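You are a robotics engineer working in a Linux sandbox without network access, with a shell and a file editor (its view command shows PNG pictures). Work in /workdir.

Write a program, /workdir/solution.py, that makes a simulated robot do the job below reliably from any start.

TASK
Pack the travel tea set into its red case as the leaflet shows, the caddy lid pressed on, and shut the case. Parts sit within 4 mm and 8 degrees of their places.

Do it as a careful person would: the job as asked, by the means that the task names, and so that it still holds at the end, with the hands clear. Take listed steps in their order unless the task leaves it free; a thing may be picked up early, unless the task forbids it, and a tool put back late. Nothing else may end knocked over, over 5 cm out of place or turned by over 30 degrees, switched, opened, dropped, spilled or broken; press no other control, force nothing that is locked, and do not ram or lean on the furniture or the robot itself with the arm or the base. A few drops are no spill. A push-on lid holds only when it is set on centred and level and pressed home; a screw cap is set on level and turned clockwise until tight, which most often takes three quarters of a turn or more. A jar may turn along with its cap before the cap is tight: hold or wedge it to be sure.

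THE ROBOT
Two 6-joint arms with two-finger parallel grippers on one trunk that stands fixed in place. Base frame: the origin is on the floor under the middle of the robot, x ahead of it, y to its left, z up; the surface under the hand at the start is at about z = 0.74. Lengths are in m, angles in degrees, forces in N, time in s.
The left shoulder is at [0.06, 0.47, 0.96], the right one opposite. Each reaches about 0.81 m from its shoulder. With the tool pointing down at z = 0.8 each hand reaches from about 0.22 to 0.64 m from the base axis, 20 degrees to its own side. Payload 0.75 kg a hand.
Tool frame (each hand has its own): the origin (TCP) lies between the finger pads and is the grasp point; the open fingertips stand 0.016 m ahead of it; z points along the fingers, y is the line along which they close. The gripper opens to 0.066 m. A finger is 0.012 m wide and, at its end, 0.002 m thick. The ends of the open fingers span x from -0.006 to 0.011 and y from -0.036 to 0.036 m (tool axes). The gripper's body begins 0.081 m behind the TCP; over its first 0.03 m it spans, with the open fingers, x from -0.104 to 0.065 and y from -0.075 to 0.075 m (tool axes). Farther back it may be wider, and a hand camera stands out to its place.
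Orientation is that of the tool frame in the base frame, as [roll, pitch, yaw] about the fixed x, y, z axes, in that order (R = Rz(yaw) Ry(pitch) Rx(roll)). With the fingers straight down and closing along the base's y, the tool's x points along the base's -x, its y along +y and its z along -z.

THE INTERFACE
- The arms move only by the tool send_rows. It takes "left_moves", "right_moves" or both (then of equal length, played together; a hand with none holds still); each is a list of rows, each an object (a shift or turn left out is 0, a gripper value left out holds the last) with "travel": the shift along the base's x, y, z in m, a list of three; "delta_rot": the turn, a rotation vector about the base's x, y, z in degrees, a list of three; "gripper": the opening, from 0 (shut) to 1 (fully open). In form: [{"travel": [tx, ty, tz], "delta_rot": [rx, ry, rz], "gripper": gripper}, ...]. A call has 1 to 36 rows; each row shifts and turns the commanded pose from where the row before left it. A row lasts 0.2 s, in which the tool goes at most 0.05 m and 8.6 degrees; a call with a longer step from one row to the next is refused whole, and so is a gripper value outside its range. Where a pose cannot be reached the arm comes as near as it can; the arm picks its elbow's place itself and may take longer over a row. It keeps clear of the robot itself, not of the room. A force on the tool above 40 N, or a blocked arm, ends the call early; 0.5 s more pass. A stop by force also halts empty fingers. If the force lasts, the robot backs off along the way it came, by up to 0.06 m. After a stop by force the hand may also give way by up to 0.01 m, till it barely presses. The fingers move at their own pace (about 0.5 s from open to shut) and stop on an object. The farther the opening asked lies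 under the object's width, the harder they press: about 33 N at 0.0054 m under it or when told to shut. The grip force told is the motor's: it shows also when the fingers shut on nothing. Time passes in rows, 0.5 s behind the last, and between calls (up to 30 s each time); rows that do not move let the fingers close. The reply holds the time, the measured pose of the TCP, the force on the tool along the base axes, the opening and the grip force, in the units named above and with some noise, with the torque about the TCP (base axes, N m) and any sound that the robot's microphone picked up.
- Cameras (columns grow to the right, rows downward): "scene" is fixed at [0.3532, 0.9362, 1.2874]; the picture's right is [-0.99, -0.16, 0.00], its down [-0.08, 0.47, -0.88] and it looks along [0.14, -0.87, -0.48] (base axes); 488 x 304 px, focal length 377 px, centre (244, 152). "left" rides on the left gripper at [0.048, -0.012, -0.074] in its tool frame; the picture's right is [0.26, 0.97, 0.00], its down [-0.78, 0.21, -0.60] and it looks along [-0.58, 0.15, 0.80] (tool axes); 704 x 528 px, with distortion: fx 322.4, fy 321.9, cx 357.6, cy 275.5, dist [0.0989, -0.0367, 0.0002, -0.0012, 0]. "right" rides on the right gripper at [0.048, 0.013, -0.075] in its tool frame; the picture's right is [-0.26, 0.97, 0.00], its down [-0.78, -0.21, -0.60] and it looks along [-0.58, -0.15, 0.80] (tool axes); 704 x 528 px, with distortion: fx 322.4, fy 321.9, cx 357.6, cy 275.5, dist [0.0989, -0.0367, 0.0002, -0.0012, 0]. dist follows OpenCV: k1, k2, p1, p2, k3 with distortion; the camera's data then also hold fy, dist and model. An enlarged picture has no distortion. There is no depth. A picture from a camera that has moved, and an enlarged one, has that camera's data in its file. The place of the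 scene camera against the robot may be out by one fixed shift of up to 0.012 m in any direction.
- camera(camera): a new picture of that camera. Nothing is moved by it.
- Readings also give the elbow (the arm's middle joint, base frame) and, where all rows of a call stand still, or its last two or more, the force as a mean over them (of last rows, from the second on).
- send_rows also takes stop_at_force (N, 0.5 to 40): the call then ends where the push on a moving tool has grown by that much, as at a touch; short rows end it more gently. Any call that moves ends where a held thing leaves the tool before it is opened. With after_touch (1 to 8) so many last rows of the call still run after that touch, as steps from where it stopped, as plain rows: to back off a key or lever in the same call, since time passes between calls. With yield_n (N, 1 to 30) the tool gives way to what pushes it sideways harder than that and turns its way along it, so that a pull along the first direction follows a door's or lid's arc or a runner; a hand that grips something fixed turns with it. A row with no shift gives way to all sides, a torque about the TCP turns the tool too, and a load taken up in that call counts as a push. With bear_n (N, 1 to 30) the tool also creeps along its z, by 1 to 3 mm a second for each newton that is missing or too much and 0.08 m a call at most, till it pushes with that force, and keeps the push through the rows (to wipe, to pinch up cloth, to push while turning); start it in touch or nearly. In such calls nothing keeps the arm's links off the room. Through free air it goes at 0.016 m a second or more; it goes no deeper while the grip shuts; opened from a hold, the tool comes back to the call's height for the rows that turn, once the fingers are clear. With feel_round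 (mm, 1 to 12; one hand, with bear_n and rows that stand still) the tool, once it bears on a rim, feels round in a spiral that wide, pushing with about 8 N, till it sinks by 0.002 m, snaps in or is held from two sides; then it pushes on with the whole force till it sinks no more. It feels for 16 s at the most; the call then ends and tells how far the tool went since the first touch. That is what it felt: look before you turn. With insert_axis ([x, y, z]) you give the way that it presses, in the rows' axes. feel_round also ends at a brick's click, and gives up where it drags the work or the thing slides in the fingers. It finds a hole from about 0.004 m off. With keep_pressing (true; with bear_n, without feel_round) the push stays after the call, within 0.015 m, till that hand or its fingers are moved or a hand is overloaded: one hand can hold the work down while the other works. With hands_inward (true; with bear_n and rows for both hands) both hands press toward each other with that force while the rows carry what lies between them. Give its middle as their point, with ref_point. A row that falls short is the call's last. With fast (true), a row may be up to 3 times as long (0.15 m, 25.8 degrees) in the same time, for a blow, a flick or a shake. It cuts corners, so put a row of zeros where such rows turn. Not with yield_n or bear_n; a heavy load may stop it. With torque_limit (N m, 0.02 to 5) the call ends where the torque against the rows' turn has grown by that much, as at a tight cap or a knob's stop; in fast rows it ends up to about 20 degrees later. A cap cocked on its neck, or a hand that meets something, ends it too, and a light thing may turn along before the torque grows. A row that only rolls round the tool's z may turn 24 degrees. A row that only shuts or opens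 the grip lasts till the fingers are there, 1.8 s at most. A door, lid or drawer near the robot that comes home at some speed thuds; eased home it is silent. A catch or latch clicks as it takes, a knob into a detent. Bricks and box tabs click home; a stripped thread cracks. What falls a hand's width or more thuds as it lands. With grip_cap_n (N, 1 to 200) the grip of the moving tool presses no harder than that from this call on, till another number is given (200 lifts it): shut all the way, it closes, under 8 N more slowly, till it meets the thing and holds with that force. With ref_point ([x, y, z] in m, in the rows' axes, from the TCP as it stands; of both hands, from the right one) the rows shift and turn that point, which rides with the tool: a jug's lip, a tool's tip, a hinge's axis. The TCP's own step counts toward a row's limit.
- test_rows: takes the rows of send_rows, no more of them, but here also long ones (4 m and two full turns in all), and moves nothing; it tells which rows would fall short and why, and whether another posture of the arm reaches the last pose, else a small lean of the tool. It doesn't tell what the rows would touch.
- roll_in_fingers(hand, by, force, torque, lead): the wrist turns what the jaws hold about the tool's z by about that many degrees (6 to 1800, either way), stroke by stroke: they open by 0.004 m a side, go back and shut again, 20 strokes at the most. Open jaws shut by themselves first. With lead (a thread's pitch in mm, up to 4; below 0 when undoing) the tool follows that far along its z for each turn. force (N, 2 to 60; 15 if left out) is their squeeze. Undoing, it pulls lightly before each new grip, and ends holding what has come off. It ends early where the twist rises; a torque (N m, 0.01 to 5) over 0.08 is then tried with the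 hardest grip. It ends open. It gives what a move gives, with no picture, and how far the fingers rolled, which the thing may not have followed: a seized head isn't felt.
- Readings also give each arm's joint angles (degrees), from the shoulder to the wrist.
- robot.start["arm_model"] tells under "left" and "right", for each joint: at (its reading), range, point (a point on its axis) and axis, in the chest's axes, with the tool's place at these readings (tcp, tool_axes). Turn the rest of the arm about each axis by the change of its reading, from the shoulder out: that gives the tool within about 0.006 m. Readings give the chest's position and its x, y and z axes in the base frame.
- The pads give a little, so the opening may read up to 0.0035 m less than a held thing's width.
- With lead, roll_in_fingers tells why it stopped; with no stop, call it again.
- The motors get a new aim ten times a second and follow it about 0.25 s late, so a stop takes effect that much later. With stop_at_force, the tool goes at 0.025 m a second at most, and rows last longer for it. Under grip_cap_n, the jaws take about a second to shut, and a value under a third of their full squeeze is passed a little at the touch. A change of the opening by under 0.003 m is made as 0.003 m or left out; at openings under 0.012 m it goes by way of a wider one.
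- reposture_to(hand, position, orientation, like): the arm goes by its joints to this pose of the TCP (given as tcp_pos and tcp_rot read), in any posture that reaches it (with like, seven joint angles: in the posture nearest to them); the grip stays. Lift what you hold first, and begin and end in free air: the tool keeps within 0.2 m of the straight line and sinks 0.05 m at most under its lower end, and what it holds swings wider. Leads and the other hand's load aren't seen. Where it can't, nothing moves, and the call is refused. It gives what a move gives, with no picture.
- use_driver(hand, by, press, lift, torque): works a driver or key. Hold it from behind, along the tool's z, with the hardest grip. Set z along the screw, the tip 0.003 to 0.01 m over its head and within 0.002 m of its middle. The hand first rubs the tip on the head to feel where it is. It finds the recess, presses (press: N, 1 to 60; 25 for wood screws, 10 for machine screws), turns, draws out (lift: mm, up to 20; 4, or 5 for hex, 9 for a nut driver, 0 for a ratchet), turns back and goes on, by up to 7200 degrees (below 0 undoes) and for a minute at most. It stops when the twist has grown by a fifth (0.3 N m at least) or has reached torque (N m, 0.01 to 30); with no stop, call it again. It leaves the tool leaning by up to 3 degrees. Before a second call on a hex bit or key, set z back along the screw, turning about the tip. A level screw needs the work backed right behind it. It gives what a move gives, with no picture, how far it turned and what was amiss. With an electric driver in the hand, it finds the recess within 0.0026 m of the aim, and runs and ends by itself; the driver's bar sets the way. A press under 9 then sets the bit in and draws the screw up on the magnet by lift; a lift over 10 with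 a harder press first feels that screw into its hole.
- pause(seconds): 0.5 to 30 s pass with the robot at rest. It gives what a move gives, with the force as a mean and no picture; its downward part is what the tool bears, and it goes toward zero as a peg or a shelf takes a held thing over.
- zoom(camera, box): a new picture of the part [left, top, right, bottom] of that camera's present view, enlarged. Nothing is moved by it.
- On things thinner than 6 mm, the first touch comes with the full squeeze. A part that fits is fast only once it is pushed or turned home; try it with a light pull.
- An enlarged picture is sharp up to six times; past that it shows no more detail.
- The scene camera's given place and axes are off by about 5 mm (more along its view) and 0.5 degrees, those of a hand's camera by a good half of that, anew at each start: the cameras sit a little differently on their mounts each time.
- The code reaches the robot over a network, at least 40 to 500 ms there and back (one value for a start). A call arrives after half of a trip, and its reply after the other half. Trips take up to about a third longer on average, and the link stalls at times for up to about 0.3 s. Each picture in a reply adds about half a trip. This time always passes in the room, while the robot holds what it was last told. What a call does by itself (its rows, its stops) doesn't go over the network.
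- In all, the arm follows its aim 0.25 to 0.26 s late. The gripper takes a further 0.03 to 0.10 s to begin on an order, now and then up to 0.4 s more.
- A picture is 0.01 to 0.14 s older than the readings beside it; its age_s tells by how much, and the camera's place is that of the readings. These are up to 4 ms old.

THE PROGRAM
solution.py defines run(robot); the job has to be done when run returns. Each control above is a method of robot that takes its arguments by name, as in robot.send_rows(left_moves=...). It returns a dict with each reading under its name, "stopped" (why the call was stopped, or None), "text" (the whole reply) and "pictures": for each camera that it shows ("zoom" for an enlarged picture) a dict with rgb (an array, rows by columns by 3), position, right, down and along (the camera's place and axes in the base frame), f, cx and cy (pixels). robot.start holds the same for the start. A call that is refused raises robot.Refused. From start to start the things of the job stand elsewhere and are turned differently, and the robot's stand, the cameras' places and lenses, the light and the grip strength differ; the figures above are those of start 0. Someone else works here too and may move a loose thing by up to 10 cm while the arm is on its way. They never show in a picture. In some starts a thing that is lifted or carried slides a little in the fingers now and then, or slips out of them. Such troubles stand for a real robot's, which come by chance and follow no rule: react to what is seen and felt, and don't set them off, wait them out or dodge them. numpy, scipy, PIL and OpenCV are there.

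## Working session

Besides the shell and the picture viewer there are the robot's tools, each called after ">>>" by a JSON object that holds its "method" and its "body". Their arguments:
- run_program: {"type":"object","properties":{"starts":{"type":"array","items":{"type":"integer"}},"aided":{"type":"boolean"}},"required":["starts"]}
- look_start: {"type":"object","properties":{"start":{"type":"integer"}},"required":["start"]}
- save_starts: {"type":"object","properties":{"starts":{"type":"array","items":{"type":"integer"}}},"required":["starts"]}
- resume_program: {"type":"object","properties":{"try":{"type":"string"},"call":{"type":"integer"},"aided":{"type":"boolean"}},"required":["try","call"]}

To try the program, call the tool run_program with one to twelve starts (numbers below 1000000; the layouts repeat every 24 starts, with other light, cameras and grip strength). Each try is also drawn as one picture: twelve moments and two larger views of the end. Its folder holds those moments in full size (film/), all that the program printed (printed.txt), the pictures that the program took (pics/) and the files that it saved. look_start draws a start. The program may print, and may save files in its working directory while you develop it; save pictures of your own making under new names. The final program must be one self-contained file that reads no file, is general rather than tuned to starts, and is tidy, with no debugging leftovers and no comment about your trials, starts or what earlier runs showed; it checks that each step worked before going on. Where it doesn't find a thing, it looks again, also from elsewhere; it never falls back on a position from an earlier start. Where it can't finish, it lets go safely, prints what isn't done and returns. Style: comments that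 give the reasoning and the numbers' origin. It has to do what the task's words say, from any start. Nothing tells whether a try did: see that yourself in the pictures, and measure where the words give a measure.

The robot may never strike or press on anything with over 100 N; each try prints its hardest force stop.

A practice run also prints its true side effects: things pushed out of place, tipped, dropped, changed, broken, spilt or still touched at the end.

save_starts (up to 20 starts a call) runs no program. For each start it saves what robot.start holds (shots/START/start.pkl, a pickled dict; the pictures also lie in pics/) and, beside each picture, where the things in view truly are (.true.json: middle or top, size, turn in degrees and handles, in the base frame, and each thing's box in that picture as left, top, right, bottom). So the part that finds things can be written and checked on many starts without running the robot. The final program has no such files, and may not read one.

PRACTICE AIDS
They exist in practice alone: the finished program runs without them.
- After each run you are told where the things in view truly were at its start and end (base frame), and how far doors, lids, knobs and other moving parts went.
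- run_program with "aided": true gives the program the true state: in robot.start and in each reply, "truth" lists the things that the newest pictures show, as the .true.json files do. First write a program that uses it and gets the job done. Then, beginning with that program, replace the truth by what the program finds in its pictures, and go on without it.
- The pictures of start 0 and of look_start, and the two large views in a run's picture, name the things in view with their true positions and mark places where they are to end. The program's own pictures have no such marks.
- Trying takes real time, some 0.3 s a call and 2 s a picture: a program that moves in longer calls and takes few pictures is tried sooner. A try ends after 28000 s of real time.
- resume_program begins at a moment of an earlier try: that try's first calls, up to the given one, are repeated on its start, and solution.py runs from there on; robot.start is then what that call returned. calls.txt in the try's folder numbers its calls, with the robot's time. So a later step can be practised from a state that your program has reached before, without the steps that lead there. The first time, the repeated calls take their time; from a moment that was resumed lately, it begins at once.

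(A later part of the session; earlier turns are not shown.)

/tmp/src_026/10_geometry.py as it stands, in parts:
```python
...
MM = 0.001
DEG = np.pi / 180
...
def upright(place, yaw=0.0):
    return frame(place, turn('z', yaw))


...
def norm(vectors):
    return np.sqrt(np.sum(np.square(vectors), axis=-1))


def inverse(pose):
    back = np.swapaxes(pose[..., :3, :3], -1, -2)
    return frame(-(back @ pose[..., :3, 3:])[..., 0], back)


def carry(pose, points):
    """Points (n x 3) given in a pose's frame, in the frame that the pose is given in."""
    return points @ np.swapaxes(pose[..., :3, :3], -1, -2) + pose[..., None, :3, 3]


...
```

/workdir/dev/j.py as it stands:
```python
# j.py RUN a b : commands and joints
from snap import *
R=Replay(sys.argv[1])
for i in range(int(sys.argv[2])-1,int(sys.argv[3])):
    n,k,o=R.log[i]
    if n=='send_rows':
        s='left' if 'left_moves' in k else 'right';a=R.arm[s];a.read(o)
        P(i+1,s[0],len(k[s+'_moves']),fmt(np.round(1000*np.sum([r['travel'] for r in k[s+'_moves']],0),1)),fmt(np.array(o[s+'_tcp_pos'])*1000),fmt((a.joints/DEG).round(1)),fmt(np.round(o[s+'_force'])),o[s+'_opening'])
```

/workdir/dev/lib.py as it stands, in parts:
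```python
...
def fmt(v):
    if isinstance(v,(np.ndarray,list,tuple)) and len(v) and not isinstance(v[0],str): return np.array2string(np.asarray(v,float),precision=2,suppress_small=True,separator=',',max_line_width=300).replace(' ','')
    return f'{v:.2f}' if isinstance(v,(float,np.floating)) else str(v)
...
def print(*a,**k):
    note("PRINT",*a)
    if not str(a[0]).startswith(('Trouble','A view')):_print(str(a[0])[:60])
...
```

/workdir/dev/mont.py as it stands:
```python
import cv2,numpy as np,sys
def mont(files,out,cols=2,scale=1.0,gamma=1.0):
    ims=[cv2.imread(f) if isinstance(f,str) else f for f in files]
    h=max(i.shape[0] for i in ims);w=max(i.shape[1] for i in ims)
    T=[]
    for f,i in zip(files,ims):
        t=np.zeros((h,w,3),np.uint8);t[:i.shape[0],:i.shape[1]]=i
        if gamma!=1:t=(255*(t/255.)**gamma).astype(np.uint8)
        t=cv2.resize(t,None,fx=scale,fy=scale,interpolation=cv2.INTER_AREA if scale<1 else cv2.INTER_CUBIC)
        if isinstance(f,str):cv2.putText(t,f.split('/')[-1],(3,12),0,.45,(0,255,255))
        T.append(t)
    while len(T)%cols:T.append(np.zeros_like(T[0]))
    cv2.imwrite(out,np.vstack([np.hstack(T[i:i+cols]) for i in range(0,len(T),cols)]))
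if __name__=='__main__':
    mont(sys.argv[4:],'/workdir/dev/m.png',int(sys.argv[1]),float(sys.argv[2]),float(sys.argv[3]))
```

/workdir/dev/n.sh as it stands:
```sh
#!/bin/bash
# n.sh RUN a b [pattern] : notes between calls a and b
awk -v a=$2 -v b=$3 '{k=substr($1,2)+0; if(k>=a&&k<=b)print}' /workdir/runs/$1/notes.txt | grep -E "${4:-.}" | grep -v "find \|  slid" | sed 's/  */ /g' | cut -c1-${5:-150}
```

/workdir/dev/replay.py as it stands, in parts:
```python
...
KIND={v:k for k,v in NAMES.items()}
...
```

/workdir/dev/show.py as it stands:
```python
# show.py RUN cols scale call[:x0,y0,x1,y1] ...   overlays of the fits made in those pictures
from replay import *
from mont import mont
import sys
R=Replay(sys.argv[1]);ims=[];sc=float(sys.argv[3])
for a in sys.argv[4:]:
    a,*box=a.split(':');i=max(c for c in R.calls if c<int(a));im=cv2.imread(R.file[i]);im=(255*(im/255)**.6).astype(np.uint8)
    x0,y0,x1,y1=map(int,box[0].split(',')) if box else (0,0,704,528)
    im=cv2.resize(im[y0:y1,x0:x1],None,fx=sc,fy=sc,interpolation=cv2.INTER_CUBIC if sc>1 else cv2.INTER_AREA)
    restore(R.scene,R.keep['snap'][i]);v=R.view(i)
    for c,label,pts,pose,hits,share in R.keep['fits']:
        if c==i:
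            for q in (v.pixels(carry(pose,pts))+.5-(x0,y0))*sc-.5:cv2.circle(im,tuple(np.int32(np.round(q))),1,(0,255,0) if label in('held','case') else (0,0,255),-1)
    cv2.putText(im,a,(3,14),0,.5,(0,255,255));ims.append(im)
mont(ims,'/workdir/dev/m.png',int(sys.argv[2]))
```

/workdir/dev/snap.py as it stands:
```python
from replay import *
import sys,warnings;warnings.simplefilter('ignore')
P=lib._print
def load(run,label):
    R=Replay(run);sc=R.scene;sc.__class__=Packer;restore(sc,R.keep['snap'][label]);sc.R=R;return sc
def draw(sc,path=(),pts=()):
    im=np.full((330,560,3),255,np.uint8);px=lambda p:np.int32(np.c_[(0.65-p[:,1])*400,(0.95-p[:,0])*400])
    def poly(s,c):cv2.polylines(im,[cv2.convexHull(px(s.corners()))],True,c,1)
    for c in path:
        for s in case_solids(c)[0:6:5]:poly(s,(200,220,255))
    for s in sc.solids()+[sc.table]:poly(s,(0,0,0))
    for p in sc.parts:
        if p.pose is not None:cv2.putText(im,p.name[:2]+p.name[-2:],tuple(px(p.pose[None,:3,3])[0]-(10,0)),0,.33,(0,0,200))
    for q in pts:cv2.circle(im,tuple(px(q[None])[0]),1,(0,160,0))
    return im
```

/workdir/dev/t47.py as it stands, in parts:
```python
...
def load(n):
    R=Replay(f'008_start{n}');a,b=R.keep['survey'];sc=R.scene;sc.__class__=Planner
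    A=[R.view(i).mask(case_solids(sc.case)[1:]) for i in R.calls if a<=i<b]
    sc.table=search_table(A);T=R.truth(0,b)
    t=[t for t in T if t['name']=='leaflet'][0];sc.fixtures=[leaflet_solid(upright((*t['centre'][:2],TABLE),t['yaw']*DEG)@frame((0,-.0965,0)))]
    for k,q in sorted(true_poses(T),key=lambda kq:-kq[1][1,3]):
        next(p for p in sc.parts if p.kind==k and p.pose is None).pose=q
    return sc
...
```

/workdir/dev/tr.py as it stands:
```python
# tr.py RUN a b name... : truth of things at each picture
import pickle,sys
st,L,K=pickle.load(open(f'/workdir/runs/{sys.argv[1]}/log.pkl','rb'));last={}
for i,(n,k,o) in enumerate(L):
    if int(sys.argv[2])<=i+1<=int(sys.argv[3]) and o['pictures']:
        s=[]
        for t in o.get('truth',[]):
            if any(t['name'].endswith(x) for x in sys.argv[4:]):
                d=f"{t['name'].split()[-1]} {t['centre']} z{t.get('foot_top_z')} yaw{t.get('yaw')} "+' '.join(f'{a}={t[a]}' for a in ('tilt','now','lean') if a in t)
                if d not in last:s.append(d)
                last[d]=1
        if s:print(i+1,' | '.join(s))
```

```bash
cd /workdir/dev && ./n.sh 026_start28 742 800 | cut -c1-110; python3 tr.py 026_start28 300 800 jug "tea case" | tail -5; python3 - <<'E'
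import pickle
st,L,K=pickle.load(open('/workdir/runs/026_start28/log.pkl','rb'))
print([(i+1,[ (t['centre'],t['yaw']) for t in o.get('truth',[]) if 'strainer' in t['name']]) for i,(n,k,o) in enumerate(L) if i>730 and o['pictures']])
print([(i+1,[ (t['centre'],t['yaw']) for t in o.get('truth',[]) if 'strainer' in t['name']]) for i,(n,k,o) in enumerate(L) if i>742 and i%6==0])
import cv2,numpy as np
im=cv2.imread('/workdir/runs/026_start28/film.png');print(im.shape);cv2.imwrite('m.png',cv2.resize(im[im.shape[0]*3//5:],None,fx=.7,fy=.7,interpolation=cv2.INTER_AREA))
E
```

```text
[742] see tongs 312/486 [1.5,-0.6,0.,0.,-0.,-0.] 
[742] see scoop 214/276 [-1.1,0.3,0.,0.,0.,-0.1] 
[742] see teapot lid 195/352 [0.4,1.2,-0.,-0.,0.,10.] 
[742] see strainer 181/262 [-0.5,1.2,-0.,-0.,0.,101.9] 
[742] see caddy lid 377/427 [2.1,1.2,0.,0.,0.,30.1] 
[742] see cup 1 136/288 [0.6,0.5,-0.,-0.,-0.,50.2] 
[742] see cup 2 125/244 [0.3,-0.1,-0.,0.,-0.,70.] 
[742] see cup 3 200/288 [1.1,-0.3,-0.,-0.,-0.,125.7] 
[742] see cup 4 167/205 [-0.8,0.7,-0.,0.,-0.,128.4] 
[742] ===== shut t 1194.00 
[742] lid right 0.44 [102.,-70.,0.,0.,78.,-50.,0.,0.,54.,-15.,0.,0.,30.,25.,0.,0.,6.,65.,0.,0.] 
[747] lid 96.00 [-0.32,-0.48,-1.79] [10.,12.8,0.4] 7.40 
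[748] lid 90.00 [0.89,-0.64,-2.29] [-4.7,-7.2,-5.4] 7.40 
[749] lid 84.00 [3.03,-0.64,-2.56] [1.3,-0.5,-2.5] 7.40 
[750] lid 78.00 [1.94,-0.66,-2.86] [9.1,14.8,0.1] 7.10 
[751] lid 72.00 [1.17,-0.4,-3.55] [2.5,3.7,-3.9] 7.10 
[752] lid 66.00 [0.04,-0.61,-4.89] [-1.,-3.5,-7.] 6.80 
[753] lid 60.00 [1.24,-0.71,-4.96] [7.1,11.8,-3.4] 6.80 
[754] lid 54.00 [5.72,-0.81,-2.92] [3.9,2.4,-5.] 6.80 
[755] lid 48.00 [6.27,-0.83,-2.76] [6.,12.1,-1.9] 6.80 
[756] lid 42.00 [4.49,-0.99,-3.1] [2.7,3.6,-4.9] 6.80 
[757] lid 36.00 [5.05,-1.73,-0.46] [3.2,3.3,-2.8] 6.80 
[758] lid 30.00 [7.02,-1.75,2.84] [1.7,0.6,-1.6] 6.80 
[759] lid 24.00 [5.72,-1.31,2.37] [1.2,-4.5,-1.9] 6.80 
[760] lid 18.00 [4.14,-0.56,0.09] [-1.8,-2.1,-0.5] 6.50 
[761] lid 12.00 [3.69,1.71,-0.37] [1.8,6.9,-1.8] 6.50 
[762] lid 6.00 [3.33,1.66,1.71] [-1.6,-5.7,-4.1] 6.50 
[763] lid 0.00 [3.09,2.57,3.24] [-0.3,1.7,0.4] 6.50 
[770] settle 2 [-1.21,-0.66,0.09] 
[779] low 10 1.2,2.4,5.8 0.4,1.9,3.1 -0.0,2.0,2.2 -0.2,2.0,1.9 -0.3,2.0,1.7 -0.6,1.8,0.6 -1.5,1.7,-1.5 
[780] SOUND heard: click 
[782] low 4 -1.5,1.7,3.5 -2.0,2.0,2.2 -2.2,2.0,1.8 -2.5,1.9,1.5 
[785] shut True -1.48 
[785] PRINT The tea set is packed and the case is shut. 
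[787] real 1594.67 cpu 100.83 
312 jug [0.263, 0.16, 0.794] z[0.76, 0.827] yaw83.0 tilt=0
315 jug [0.463, -0.051, 0.822] z[0.789, 0.856] yaw-90.0 tilt=1
332 jug [0.463, -0.052, 0.812] z[0.779, 0.846] yaw-90.0 tilt=0
344 jug [0.464, -0.055, 0.813] z[0.779, 0.846] yaw-90.0 tilt=0
368 jug [0.463, -0.052, 0.787] z[0.754, 0.821] yaw-90.0 tilt=0
[(736, [([0.469, -0.052, 0.818], 91.0)]), (738, [([0.469, -0.052, 0.818], 91.0)]), (740, [([0.469, -0.052, 0.818], 91.0)]), (742, [([0.469, -0.052, 0.818], 91.0)])]
[(745, [([0.469, -0.052, 0.818], 91.0)]), (751, [([0.464, -0.052, 0.825], 49.0)]), (757, [([0.462, -0.052, 0.825], 49.0)]), (763, [([0.462, -0.05, 0.825], 48.0)]), (769, [([0.462, -0.05, 0.825], 48.0)]), (775, [([0.462, -0.05, 0.825], 48.0)]), (781, [([0.462, -0.05, 0.825], 48.0)]), (787, [([0.462, -0.05, 0.825], 48.0)])]
(1000, 1280, 3)
```

View /workdir/dev/m.png

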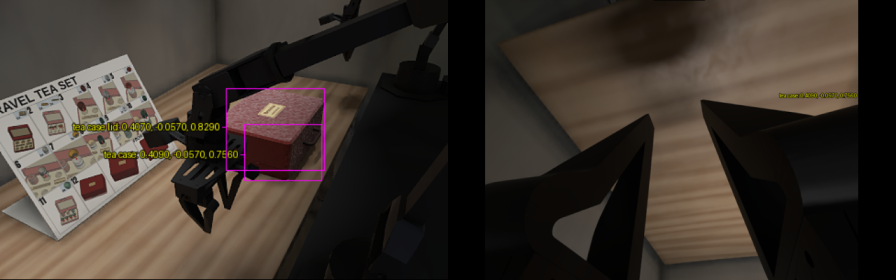

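```bash
cd /workdir/dev && cat > mv.py <<'E'
# mv.py RUN a b : things that moved between replies (not the held ones)
import pickle,sys,numpy as np
st,L,K=pickle.load(open(f'/workdir/runs/{sys.argv[1]}/log.pkl','rb'));last={}
for i,(n,k,o) in enumerate(L):
    for t in o.get('truth',[]):
        old=last.setdefault(t['name'],[]);c=np.array(t['centre'])
        j=min(range(len(old)),key=lambda j:np.linalg.norm(c-old[j]['centre']),default=None)
        if j is None or 'cup' in t['name'] and np.linalg.norm(c-old[j]['centre'])>.03:old.append(t);continue
        d=c-old[j]['centre']
        if np.linalg.norm(d)>.0025 or abs(t.get('tilt',0)-old[j].get('tilt',0))>3:
            held=any(np.linalg.norm(c-o[s+'_tcp_pos'])<.06 and o[s+'_finger_force']>3 for s in('left','right') if s+'_tcp_pos' in o)
            if int(sys.argv[2])<=i+1<=int(sys.argv[3]) and not held and 'case lid' not in t['name']:print(i+1,n,t['name'],np.round(d*1000),t['centre'],t.get('yaw'),t.get('tilt'))
            old[j]=t
E
python3 mv.py 026_start28 735 790; python3 j.py 026_start28 741 752
```

```text
751 send_rows porcelain jug [ 2. -2. -1.] [0.464, -0.054, 0.787] -86.0 0
751 send_rows brass strainer [-5.  0.  5.] [0.464, -0.052, 0.825] 49.0 25
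757 send_rows small tea cup [-2. -2.  0.] [0.345, 0.049, 0.772] 164.0 0
759 send_rows small tea cup [-2. -2.  0.] [0.344, -0.023, 0.772] -2.0 0
761 send_rows tea case [-1.  3.  0.] [0.409, -0.057, 0.756] -91.0 0
761 send_rows small tea cup [1. 3. 0.] [0.346, 0.052, 0.772] 163.0 0
761 send_rows small tea cup [1. 3. 0.] [0.345, -0.02, 0.772] -2.0 0
761 send_rows small tea cup [-2.  2. -1.] [0.344, -0.164, 0.772] 136.0 0
761 send_rows bamboo scoop [-2.  3. -1.] [0.404, -0.147, 0.771] 89.0 0
763 send_rows brass strainer [-2.  2.  0.] [0.462, -0.05, 0.825] 48.0 25
763 send_rows small tea caddy [-1.  3.  0.] [0.467, -0.141, 0.784] 92.0 0
763 send_rows small tea cup [-1.  3. -1.] [0.344, -0.093, 0.772] 13.0 0
763 send_rows bamboo tongs [-1.  3. -1.] [0.405, 0.001, 0.771] -91.0 0
763 send_rows caddy lid [-2.  2. -1.] [0.467, -0.141, 0.818] -91.0 0
741 r 11 [-39.9,16.3,-63.4] [396.9,-137.,984.] [37.9,-38.8,36.6,17.5,111.9,-38.7] [-11.,-8.,-5.] 0.066
743 r 16 [183.5,72.3,50.7] [581.1,-62.2,1025.5] [49.4,-36.2,36.8,-49.8,58.9,-20.7] [-8.,-10.,-3.] 0.0245
744 r 7 [25.4,-0.7,-10.5] [604.9,-61.,1014.1] [47.7,-30.9,29.5,-48.7,58.5,-24.3] [13.,14.,2.] 0.0245
745 r 4 [1.6,-1.9,-0.] [606.8,-64.,1013.] [47.4,-31.2,30.3,-48.8,58.,-23.9] [-1.,0.,-3.] 0.0245
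746 r 6 [0.,0.,0.] [606.5,-63.4,1012.8] [47.4,-31.2,30.3,-48.7,58.,-23.2] [4.,5.,-0.] 0.0087
747 r 6 [-25.4,0.9,7.5] [581.,-63.8,1019.9] [49.5,-37.2,40.8,-52.9,56.3,-16.9] [10.,13.,0.] 0.0074
748 r 6 [-25.8,-0.,3.7] [556.3,-64.1,1024.2] [51.7,-41.5,48.1,-56.2,56.4,-11.9] [-5.,-7.,-5.] 0.0074
749 r 5 [-26.1,0.1,1.] [532.2,-64.2,1025.9] [54.1,-45.1,54.8,-60.3,56.7,-6.] [1.,-0.,-2.] 0.0074
750 r 5 [-26.1,0.3,-1.8] [504.9,-64.3,1024.9] [56.9,-48.6,61.6,-63.9,57.3,-0.2] [9.,15.,0.] 0.0071
751 r 5 [-26.3,0.6,-4.7] [477.8,-63.9,1020.3] [58.7,-51.2,64.5,-59.,58.9,-1.8] [2.,4.,-4.] 0.0071
752 r 5 [-25.6,0.7,-7.3] [450.9,-63.8,1012.4] [60.7,-53.1,66.8,-54.7,60.9,-2.8] [-1.,-4.,-7.] 0.0068
```

```bash
cd /workdir/dev && cat > mv2.py <<'E'
# packed parts that moved against the case afterwards
from snap import *
for f in [f for r in sys.argv[1:] for f in sorted(glob.glob(f'/workdir/runs/{r}*'))]:
    st,L,K=pickle.load(open(f+'/log.pkl','rb'));last={};case=None;packed=set()
    for i,(n,k,o) in enumerate(L):
        if i in K['snap']:packed={p['name'] for p in K['snap'][i]['parts'] if p['packed']}
        T=o.get('truth',[]);tc=[t for t in T if t['name']=='tea case']
        if not tc:continue
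        case=upright((*tc[0]['centre'][:2],.77),tc[0]['yaw']*DEG)
        for t in T:
            kd=KIND.get(t['name'])
            if kd not in packed:last.pop(kd,0);continue
            c=carry(inverse(case),np.array([t['centre']]))[0]
            if kd in last and (norm(c-last[kd][0])>.004 or abs(t['tilt']-last[kd][1])>3):
                s='left' if 'left_moves' in k else 'right'
                P(f[14:],i+1,kd,fmt(((c-last[kd][0])/MM).round()),'tilt',t['tilt'],'hand at',fmt(((np.array(o.get(s+'_tcp_pos',[0,0,0]))-t['centre'])/MM).round()));last.pop(kd)
            last.setdefault(kd,(c,t['tilt']))
E
python3 mv2.py 022 023 025 026; ./n.sh 026_start31 898 925 'see|PRINT|plan' | head; ./n.sh 026_start38 940 960 'see|PRINT|plan' | head
```

```text
022_start3 563 caddy [-1.,0.,20.] tilt 1 hand at [5.,10.,59.]
022_start3 565 caddy [2.,1.,-4.] tilt 1 hand at [5.,11.,59.]
022_start3 566 caddy [-1.,-1.,-7.] tilt 1 hand at [5.,10.,59.]
022_start3 570 caddy [1.,2.,-9.] tilt 0 hand at [6.,9.,71.]
022_start3 578 caddy [-0.,-1.,23.] tilt 1 hand at [5.,11.,59.]
022_start3 580 caddy [0.,0.,-11.] tilt 0 hand at [5.,11.,59.]
022_start3 583 caddy [0.,0.,-6.] tilt 1 hand at [5.,11.,58.]
022_start3 590 caddy [1.,-0.,16.] tilt 0 hand at [4.,11.,58.]
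022_start3 592 caddy [-2.,0.,-9.] tilt 1 hand at [4.,10.,59.]
022_start3 596 caddy [1.,1.,-4.] tilt 1 hand at [5.,11.,59.]
022_start3 597 caddy [-1.,-1.,-4.] tilt 1 hand at [5.,11.,58.]
022_start3 603 caddy [1.,-1.,19.] tilt 2 hand at [5.,10.,58.]
022_start3 605 caddy [0.,2.,-11.] tilt 1 hand at [5.,11.,58.]
022_start3 608 caddy [0.,0.,-5.] tilt 1 hand at [5.,11.,58.]
022_start3 611 caddy [-1.,-1.,-7.] tilt 1 hand at [5.,11.,59.]
022_start3 617 caddy [1.,-0.,21.] tilt 1 hand at [4.,11.,59.]
022_start3 619 caddy [-1.,0.,-6.] tilt 1 hand at [5.,10.,58.]
022_start3 622 caddy [1.,-0.,-4.] tilt 1 hand at [5.,11.,58.]
022_start3 624 caddy [-1.,0.,-5.] tilt 1 hand at [5.,10.,58.]
022_start3 627 caddy [-0.,-1.,-4.] tilt 1 hand at [5.,11.,57.]
022_start3 634 caddy [2.,2.,-3.] tilt 0 hand at [6.,12.,57.]
022_start3 654 caddy [-1.,-2.,26.] tilt 1 hand at [1.,-2.,56.]
022_start3 656 caddy [2.,1.,0.] tilt 8 hand at [1.,6.,56.]
022_start3 658 caddy [-1.,-3.,-6.] tilt 7 hand at [-0.,5.,56.]
022_start3 659 caddy [-1.,3.,5.] tilt 7 hand at [-2.,5.,56.]
022_start3 660 caddy [1.,-1.,-7.] tilt 7 hand at [-1.,5.,56.]
022_start3 663 caddy [0.,1.,-4.] tilt 7 hand at [-2.,4.,56.]
022_start3 676 caddy [2.,-0.,17.] tilt 11 hand at [-4.,7.,53.]
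022_start3 678 caddy [-0.,-1.,-16.] tilt 10 hand at [-2.,5.,53.]
022_start3 690 caddy [2.,-3.,9.] tilt 11 hand at [-1.,7.,52.]
022_start3 692 caddy [-1.,3.,-8.] tilt 10 hand at [-3.,6.,52.]
022_start3 704 caddy [1.,-1.,9.] tilt 11 hand at [-2.,7.,51.]
022_start3 706 caddy [-2.,1.,-8.] tilt 10 hand at [-3.,6.,52.]
022_start3 718 caddy [1.,-0.,11.] tilt 10 hand at [-3.,6.,51.]
022_start3 720 caddy [1.,-1.,-12.] tilt 10 hand at [-2.,6.,51.]
022_start3 731 caddy [-1.,0.,12.] tilt 11 hand at [-2.,7.,51.]
022_start3 733 caddy [-2.,1.,-13.] tilt 9 hand at [-3.,5.,51.]
022_start3 746 caddy [3.,-1.,13.] tilt 10 hand at [-2.,6.,51.]
022_start3 748 caddy [-2.,3.,-13.] tilt 9 hand at [-3.,5.,51.]
022_start3 760 caddy [1.,-3.,6.] tilt 11 hand at [-3.,6.,51.]
022_start3 761 caddy [-2.,1.,5.] tilt 11 hand at [-3.,6.,50.]
022_start3 763 caddy [2.,-0.,-9.] tilt 11 hand at [-3.,6.,50.]
022_start3 776 caddy [0.,1.,11.] tilt 11 hand at [-3.,5.,51.]
022_start3 778 caddy [-0.,-1.,-10.] tilt 11 hand at [-3.,6.,50.]
022_start3 779 caddy [-3.,3.,-1.] tilt 10 hand at [-4.,5.,52.]
022_start3 792 caddy [3.,-2.,10.] tilt 11 hand at [-2.,7.,51.]
022_start3 794 caddy [-0.,-1.,-12.] tilt 11 hand at [-2.,6.,52.]
022_start3 808 caddy [-0.,-1.,8.] tilt 10 hand at [-2.,6.,50.]
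022_start3 810 caddy [-3.,4.,53.] tilt 10 hand at [-2.,5.,50.]
022_start3 811 caddy [-80.,-93.,108.] tilt 26 hand at [-21.,1.,44.]
022_start3 813 caddy [205.,8.,-198.] tilt 0 hand at [2.,-2.,49.]
022_start3 815 caddy [1.,1.,42.] tilt 1 hand at [2.,-0.,49.]
022_start3 816 caddy [-186.,-15.,189.] tilt 11 hand at [5.,-10.,50.]
022_start3 818 caddy [199.,64.,-231.] tilt 0 hand at [3.,-1.,49.]
022_start3 822 caddy [0.,2.,41.] tilt 0 hand at [2.,0.,50.]
022_start3 823 caddy [-249.,-71.,190.] tilt 20 hand at [12.,-16.,49.]
022_start3 824 caddy [469.,-153.,-157.] tilt 3 hand at [5.,5.,48.]
022_start3 828 caddy [-147.,178.,-74.] tilt 0 hand at [3.,1.,49.]
022_start3 830 caddy [2.,-4.,43.] tilt 1 hand at [4.,1.,48.]
022_start3 831 caddy [-286.,25.,193.] tilt 18 hand at [6.,-18.,49.]
022_start3 833 caddy [187.,11.,-236.] tilt 1 hand at [5.,-1.,49.]
022_start3 837 caddy [1.,1.,42.] tilt 1 hand at [3.,-0.,49.]
022_start3 838 caddy [-141.,-8.,204.] tilt 16 hand at [11.,-13.,50.]
022_start3 839 caddy [382.,-205.,-174.] tilt 4 hand at [5.,4.,49.]
022_start3 843 caddy [-131.,138.,-72.] tilt 0 hand at [2.,-0.,48.]
022_start3 845 caddy [3.,-4.,41.] tilt 1 hand at [3.,2.,48.]
022_start3 846 caddy [-341.,9.,188.] tilt 9 hand at [4.,-11.,49.]
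022_start3 847 caddy [462.,-141.,-158.] tilt 1 hand at [4.,4.,48.]
022_start3 851 caddy [-124.,138.,-71.] tilt 0 hand at [2.,0.,49.]
022_start3 853 caddy [3.,-6.,42.] tilt 1 hand at [2.,1.,48.]
022_start3 854 caddy [-71.,92.,-42.] tilt 0 hand at [2.,-0.,49.]
022_start4 438 caddy [-1.,1.,27.] tilt 1 hand at [-12.,1.,51.]
022_start4 440 caddy [0.,0.,-12.] tilt 4 hand at [-11.,-0.,49.]
022_start4 454 caddy [-4.,-3.,10.] tilt 6 hand at [-12.,-3.,48.]
022_start4 457 caddy [-3.,-1.,-9.] tilt 7 hand at [-7.,-4.,47.]
022_start4 458 caddy [1.,1.,13.] tilt 6 hand at [-8.,-3.,47.]
022_start4 459 caddy [-2.,-2.,-13.] tilt 8 hand at [-7.,-3.,46.]
022_start4 473 caddy [-93.,-173.,210.] tilt 31 hand at [21.,3.,45.]
022_start4 475 caddy [-204.,260.,-240.] tilt 0 hand at [-6.,-13.,54.]
022_start4 477 caddy [2.,4.,0.] tilt 0 hand at [-7.,-13.,54.]
022_start4 479 caddy [0.,0.,46.] tilt 1 hand at [-7.,-12.,55.]
022_start4 480 caddy [198.,-232.,195.] tilt 38 hand at [13.,21.,42.]
022_start4 482 caddy [-209.,203.,-241.] tilt 0 hand at [-12.,-1.,44.]
022_start4 484 caddy [4.,5.,0.] tilt 0 hand at [-13.,-3.,43.]
022_start4 486 caddy [1.,-1.,44.] tilt 0 hand at [-12.,-1.,42.]
022_start4 487 caddy [91.,-146.,193.] tilt 53 hand at [-30.,-19.,38.]
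022_start4 489 caddy [-72.,96.,-233.] tilt 10 hand at [-4.,-16.,52.]
022_start4 490 caddy [6.,17.,-4.] tilt 0 hand at [-9.,-12.,53.]
022_start4 492 caddy [3.,6.,0.] tilt 0 hand at [-7.,-9.,53.]
022_start4 496 caddy [2.,3.,44.] tilt 3 hand at [-7.,-6.,53.]
022_start4 497 caddy [152.,-63.,210.] tilt 54 hand at [19.,28.,28.]
022_start4 499 caddy [-5.,17.,16.] tilt 52 hand at [18.,29.,28.]
022_start4 501 caddy [30.,-161.,-55.] tilt 28 hand at [19.,6.,44.]
022_start4 503 caddy [-222.,249.,-215.] tilt 1 hand at [-9.,-2.,45.]
022_start4 505 caddy [9.,8.,0.] tilt 0 hand at [-11.,-3.,44.]
022_start4 507 caddy [-1.,0.,44.] tilt 0 hand at [-9.,-2.,44.]
022_start4 508 caddy [214.,-159.,245.] tilt 58 hand at [-39.,-1.,32.]
022_start4 510 caddy [-505.,-149.,-184.] tilt 41 hand at [29.,5.,43.]
022_start4 514 caddy [264.,304.,-105.] tilt 0 hand at [-5.,-12.,54.]
022_start4 516 caddy [0.,1.,44.] tilt 0 hand at [-5.,-11.,55.]
022_start4 517 caddy [28.,20.,-44.] tilt 0 hand at [-10.,-3.,43.]
022_start4 519 caddy [4.,3.,0.] tilt 0 hand at [-11.,-4.,43.]
023_start0 465 caddy [2.,1.,4.] tilt 1 hand at [-4.,12.,52.]
023_start0 466 caddy [-2.,-1.,-4.] tilt 0 hand at [-1.,10.,56.]
023_start8 675 stopper [2.,-4.,2.] tilt 3 hand at [2.,1.,27.]
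025_start16 311 scoop [1.,7.,2.] tilt 37 hand at [-12.,21.,101.]
025_start18 629 caddy [2.,-2.,2.] tilt 4 hand at [0.,1.,60.]
025_start18 630 caddy [-1.,2.,-2.] tilt 0 hand at [-3.,-0.,66.]
025_start22 503 caddy [-1.,1.,7.] tilt 0 hand at [-7.,2.,55.]
025_start22 506 caddy [2.,-0.,6.] tilt 0 hand at [-7.,2.,54.]
025_start22 507 caddy [-0.,-1.,-4.] tilt 1 hand at [-7.,2.,54.]
025_start22 510 caddy [0.,0.,-4.] tilt 1 hand at [-7.,1.,55.]
025_start22 516 caddy [0.,0.,-4.] tilt 1 hand at [-8.,2.,54.]
025_start22 590 stopper [1.,-4.,2.] tilt 3 hand at [2.,-2.,27.]
025_start22 592 stopper [-2.,3.,-2.] tilt 0 hand at [-0.,-3.,31.]
026_start28 751 strainer [0.,-5.,7.] tilt 25 hand at [14.,-12.,195.]
[900] see tongs 328/494 [1.1,0.9,-0.1,0.,-0.,0.1] 
[900] see scoop 213/301 [-1.5,1.,-0.1,0.,0.,-0.5] 
[900] see teapot lid 217/345 [2.2,3.,0.,0.,0.,120.] 
[900] PRINT Trouble: the teapot lid has left its place 
[904] see case 40/40 [-0.7,0.3,0.,0.,0.,-0.] 
[904] plan teapot lid left cost=0.27 direct=0.27 grip=[0.,15.,0.] via=None
[907] see teapot lid 81/110 [1.5,2.1,0.,-0.,0.,120.] 
[917] see teapot lid 70/97 [1.8,1.4,0.,-0.,0.,120.] 
[920] see held 48/66 [-0.8,-0.5,-1.2,-0.1,-2.7,0.] 
[922] see held 47/66 [0.,-0.,-0.2,-0.1,-0.6,0.] 
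[943] see tongs 349/482 [0.6,-0.8,-0.,-0.,-0.,0.1] 
[943] see scoop 163/198 [1.,-1.,0.,-0.,-0.,-0.2] 
[943] see teapot lid 254/340 [2.8,0.9,0.,-0.,-0.,120.4] 
[943] PRINT Trouble: the teapot lid has left its place 
[947] see case 48/48 [-0.1,-0.2,0.2,0.,0.,0.] 
[947] plan teapot lid left cost=0.47 direct=0.47 grip=[0.,20.,0.] via=None
[950] see teapot lid 84/112 [2.4,1.9,-0.,-0.,0.,120.4] 
[958] see teapot lid 59/101 [2.3,1.9,-0.,-0.,0.,120.5] 
```

```bash
cd /workdir/dev && ./n.sh 026_start27 77 135 | grep -v "low \|taken"; python3 tr.py 026_start27 77 135 tongs | cut -c1-90; python3 show.py 026_start27 3 0.65 113 115 117 120 132
```

```text
[78] see tongs 102/162 [0.7,-0.9,0.1,0.,0.,0.2] 
[86] see tongs 125/159 [0.5,0.6,-1.3,0.,-0.1,-0.3] 
[87] opening 14.90 width 16.00 
[89] see held 87/97 [-0.6,0.2,0.4,-0.9,0.6,-0.8] 
[92] see held 81/99 [-1.2,0.5,3.8,-1.3,1.2,0.4] 
[92] see case 83/88 [-1.1,0.4,0.2,-0.,0.,0.] 
[112] see case 151/170 [0.1,-0.,0.,0.,-0.,-0.] 
[116] see tongs 189/490 [-0.5,-2.,-0.1,0.,0.,0.4] 
[116] see tongs 400/510 [-0.4,5.9,3.6,32.4,0.1,0.7] 
[116] above tongs 4.05 0.66 -82.76 [-83.] 
[116] plan tongs left cost=6.05 direct=inf grip=[2.12,4.53,-25.08] via=[0.49,0.34]
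[118] see tongs 63/170 [1.1,10.6,-0.,-0.,0.,0.7] 
[118] see tongs 107/170 [0.2,9.2,5.,52.4,0.3,0.6] 
[130] PRINT Trouble: something is in the way of the fingers 
[134] see case 311/311 [3.9,2.2,-0.,-0.,-0.,-0.1] 
[134] ===== pack tongs' t 276.10 
[134] PRINT Trouble: there is no place for the case at which all can be reached 
78 tongs [0.585, 0.484, 0.748] z[0.74, 0.756] yaw91.0 tilt=0
89 tongs [0.588, 0.485, 0.769] z[0.76, 0.777] yaw91.0 tilt=0
92 tongs [0.406, 0.049, 0.801] z[0.791, 0.81] yaw-84.0 tilt=1
112 tongs [0.409, 0.048, 0.774] z[0.763, 0.785] yaw-83.0 tilt=33
134 tongs [0.411, 0.044, 0.771] z[0.763, 0.779] yaw-83.0 tilt=90
```

View /workdir/dev/m.png

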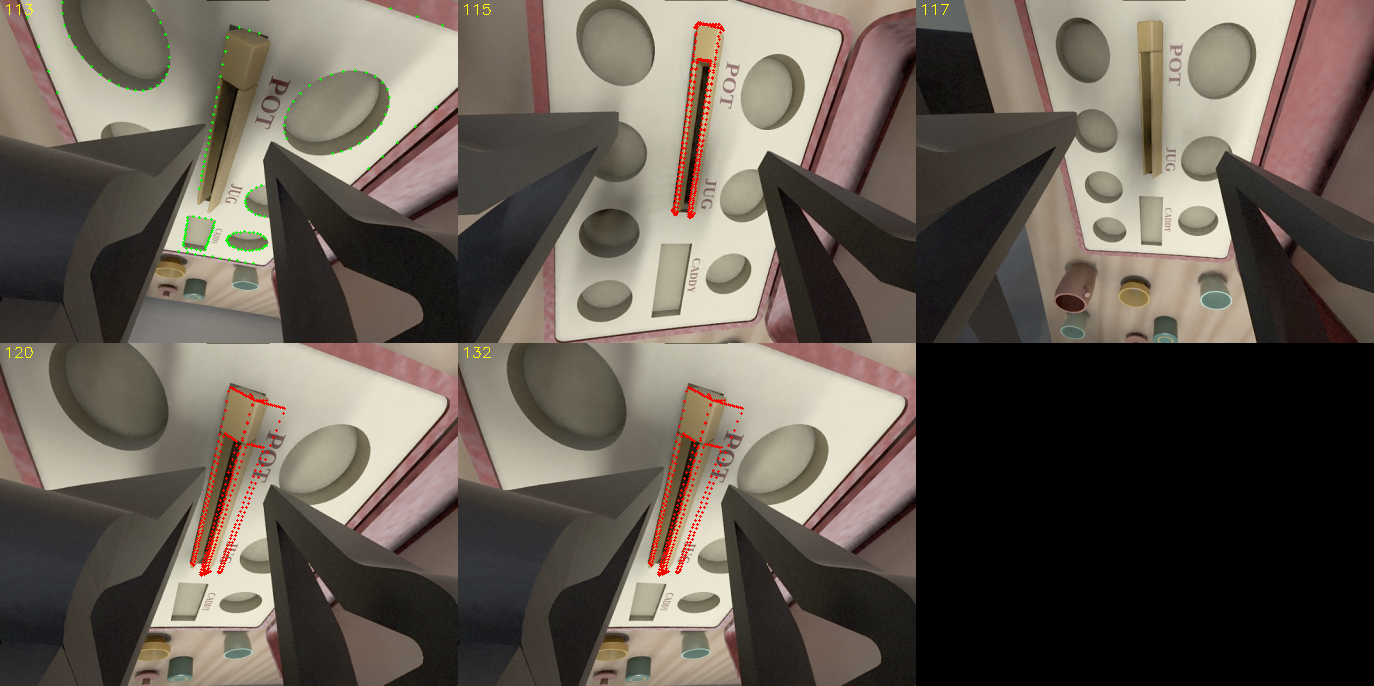

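```bash
cd /workdir; ls; wc -l src/*.py; cat dev/build.py; cat dev/sub.py; cat dev/x12.py; cat dev/tro.sh dev/n.sh
```

```text
dev
pics
runs
shots
solution.py
src
start0
   189 src/10_geometry.py
   187 src/20_things.py
   271 src/30_arm.py
   264 src/40_vision.py
   139 src/50_finding.py
   357 src/60_scene.py
   352 src/70_planning.py
   177 src/80_watching.py
   384 src/90_packing.py
  2320 total
#!/usr/bin/env python3
# build.py [final | experiment-file]
import glob,sys
src=''.join(open(f).read() for f in sorted(glob.glob('/workdir/src/[0-9]*.py')))
if sys.argv[1:]==['final']:
    src=''.join(l for l in src.splitlines(True) if '#DEV' not in l).rstrip()+'\n'
else:
    src+=open('/workdir/dev/devhead.py').read()
    open('/workdir/dev/lib.py','w').write(src)
    if sys.argv[1:]:src+=open(sys.argv[1]).read()
    src+='\n_run=run\ndef run(robot): dev_run(_run,robot)\n'
open('/workdir/solution.py','w').write(src);compile(src,'solution.py','exec');print(len(src.splitlines()),'lines')
def sub(p,*pairs):
    p='/workdir/src/'+p;s=open(p).read()
    for a,b in zip(pairs[::2],pairs[1::2]):
        assert s.count(a)==1,(p,a,s.count(a)); s=s.replace(a,b)
    open(p,'w').write(s)
def cut(p,a,b,new):
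    p='/workdir/src/'+p;s=open(p).read();i=s.index(a);j=s.index(b,i) if b else len(s)
    open(p,'w').write(s[:i]+new+s[j:])
def find_resume(robot):
    import glob
    now=robot.start
    for f in sorted(glob.glob('/workdir/runs/%s_start*'%FROM)):
        for l in open(f+'/notes.txt'):
            if '=====' in l and abs(float(l.split()[-1])-now['clock'])<0.35:
                label=l.split('===== ')[1].rsplit(' t ',1)[0]
                sc=resumed(Packer,robot,f.split('/')[-1],label)
                for a in sc.arms:a.read(now)
                for p in sc.parts:p.snapped=p.packed and p.snaps
                note('resumed',f,label);return sc,label
FROM='023'
def run(robot):
    sc,label=find_resume(robot)
    try:
        sc.insist(sc.inspect)
    except Trouble as t: print('Not',t)
    try:
        sc.insist(sc.shut)
    except Trouble as t: print('Not',t)
    sc.clear_hands()
#!/bin/bash
# tro.sh RUN : troubles per start, repeated ones folded
for d in /workdir/runs/$1_start*; do echo "--- $(basename $d) $(grep real $d/notes.txt)"; grep -E "PRINT" $d/notes.txt | sed 's/PRINT //; s/Trouble: //; s/(the readings.*//; s/; the commanded.*//' | awk '{k=$1; $1=""; if($0!=p){if(n)print k0,p,"x"n; p=$0;k0=k;n=0} n++} END{print k0,p,"x"n}' | cut -c1-${2:-120}; done
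#!/bin/bash
# n.sh RUN a b [pattern] : notes between calls a and b
awk -v a=$2 -v b=$3 '{k=substr($1,2)+0; if(k>=a&&k<=b)print}' /workdir/runs/$1/notes.txt | grep -E "${4:-.}" | grep -v "find \|  slid" | sed 's/  */ /g' | cut -c1-${5:-150}
```

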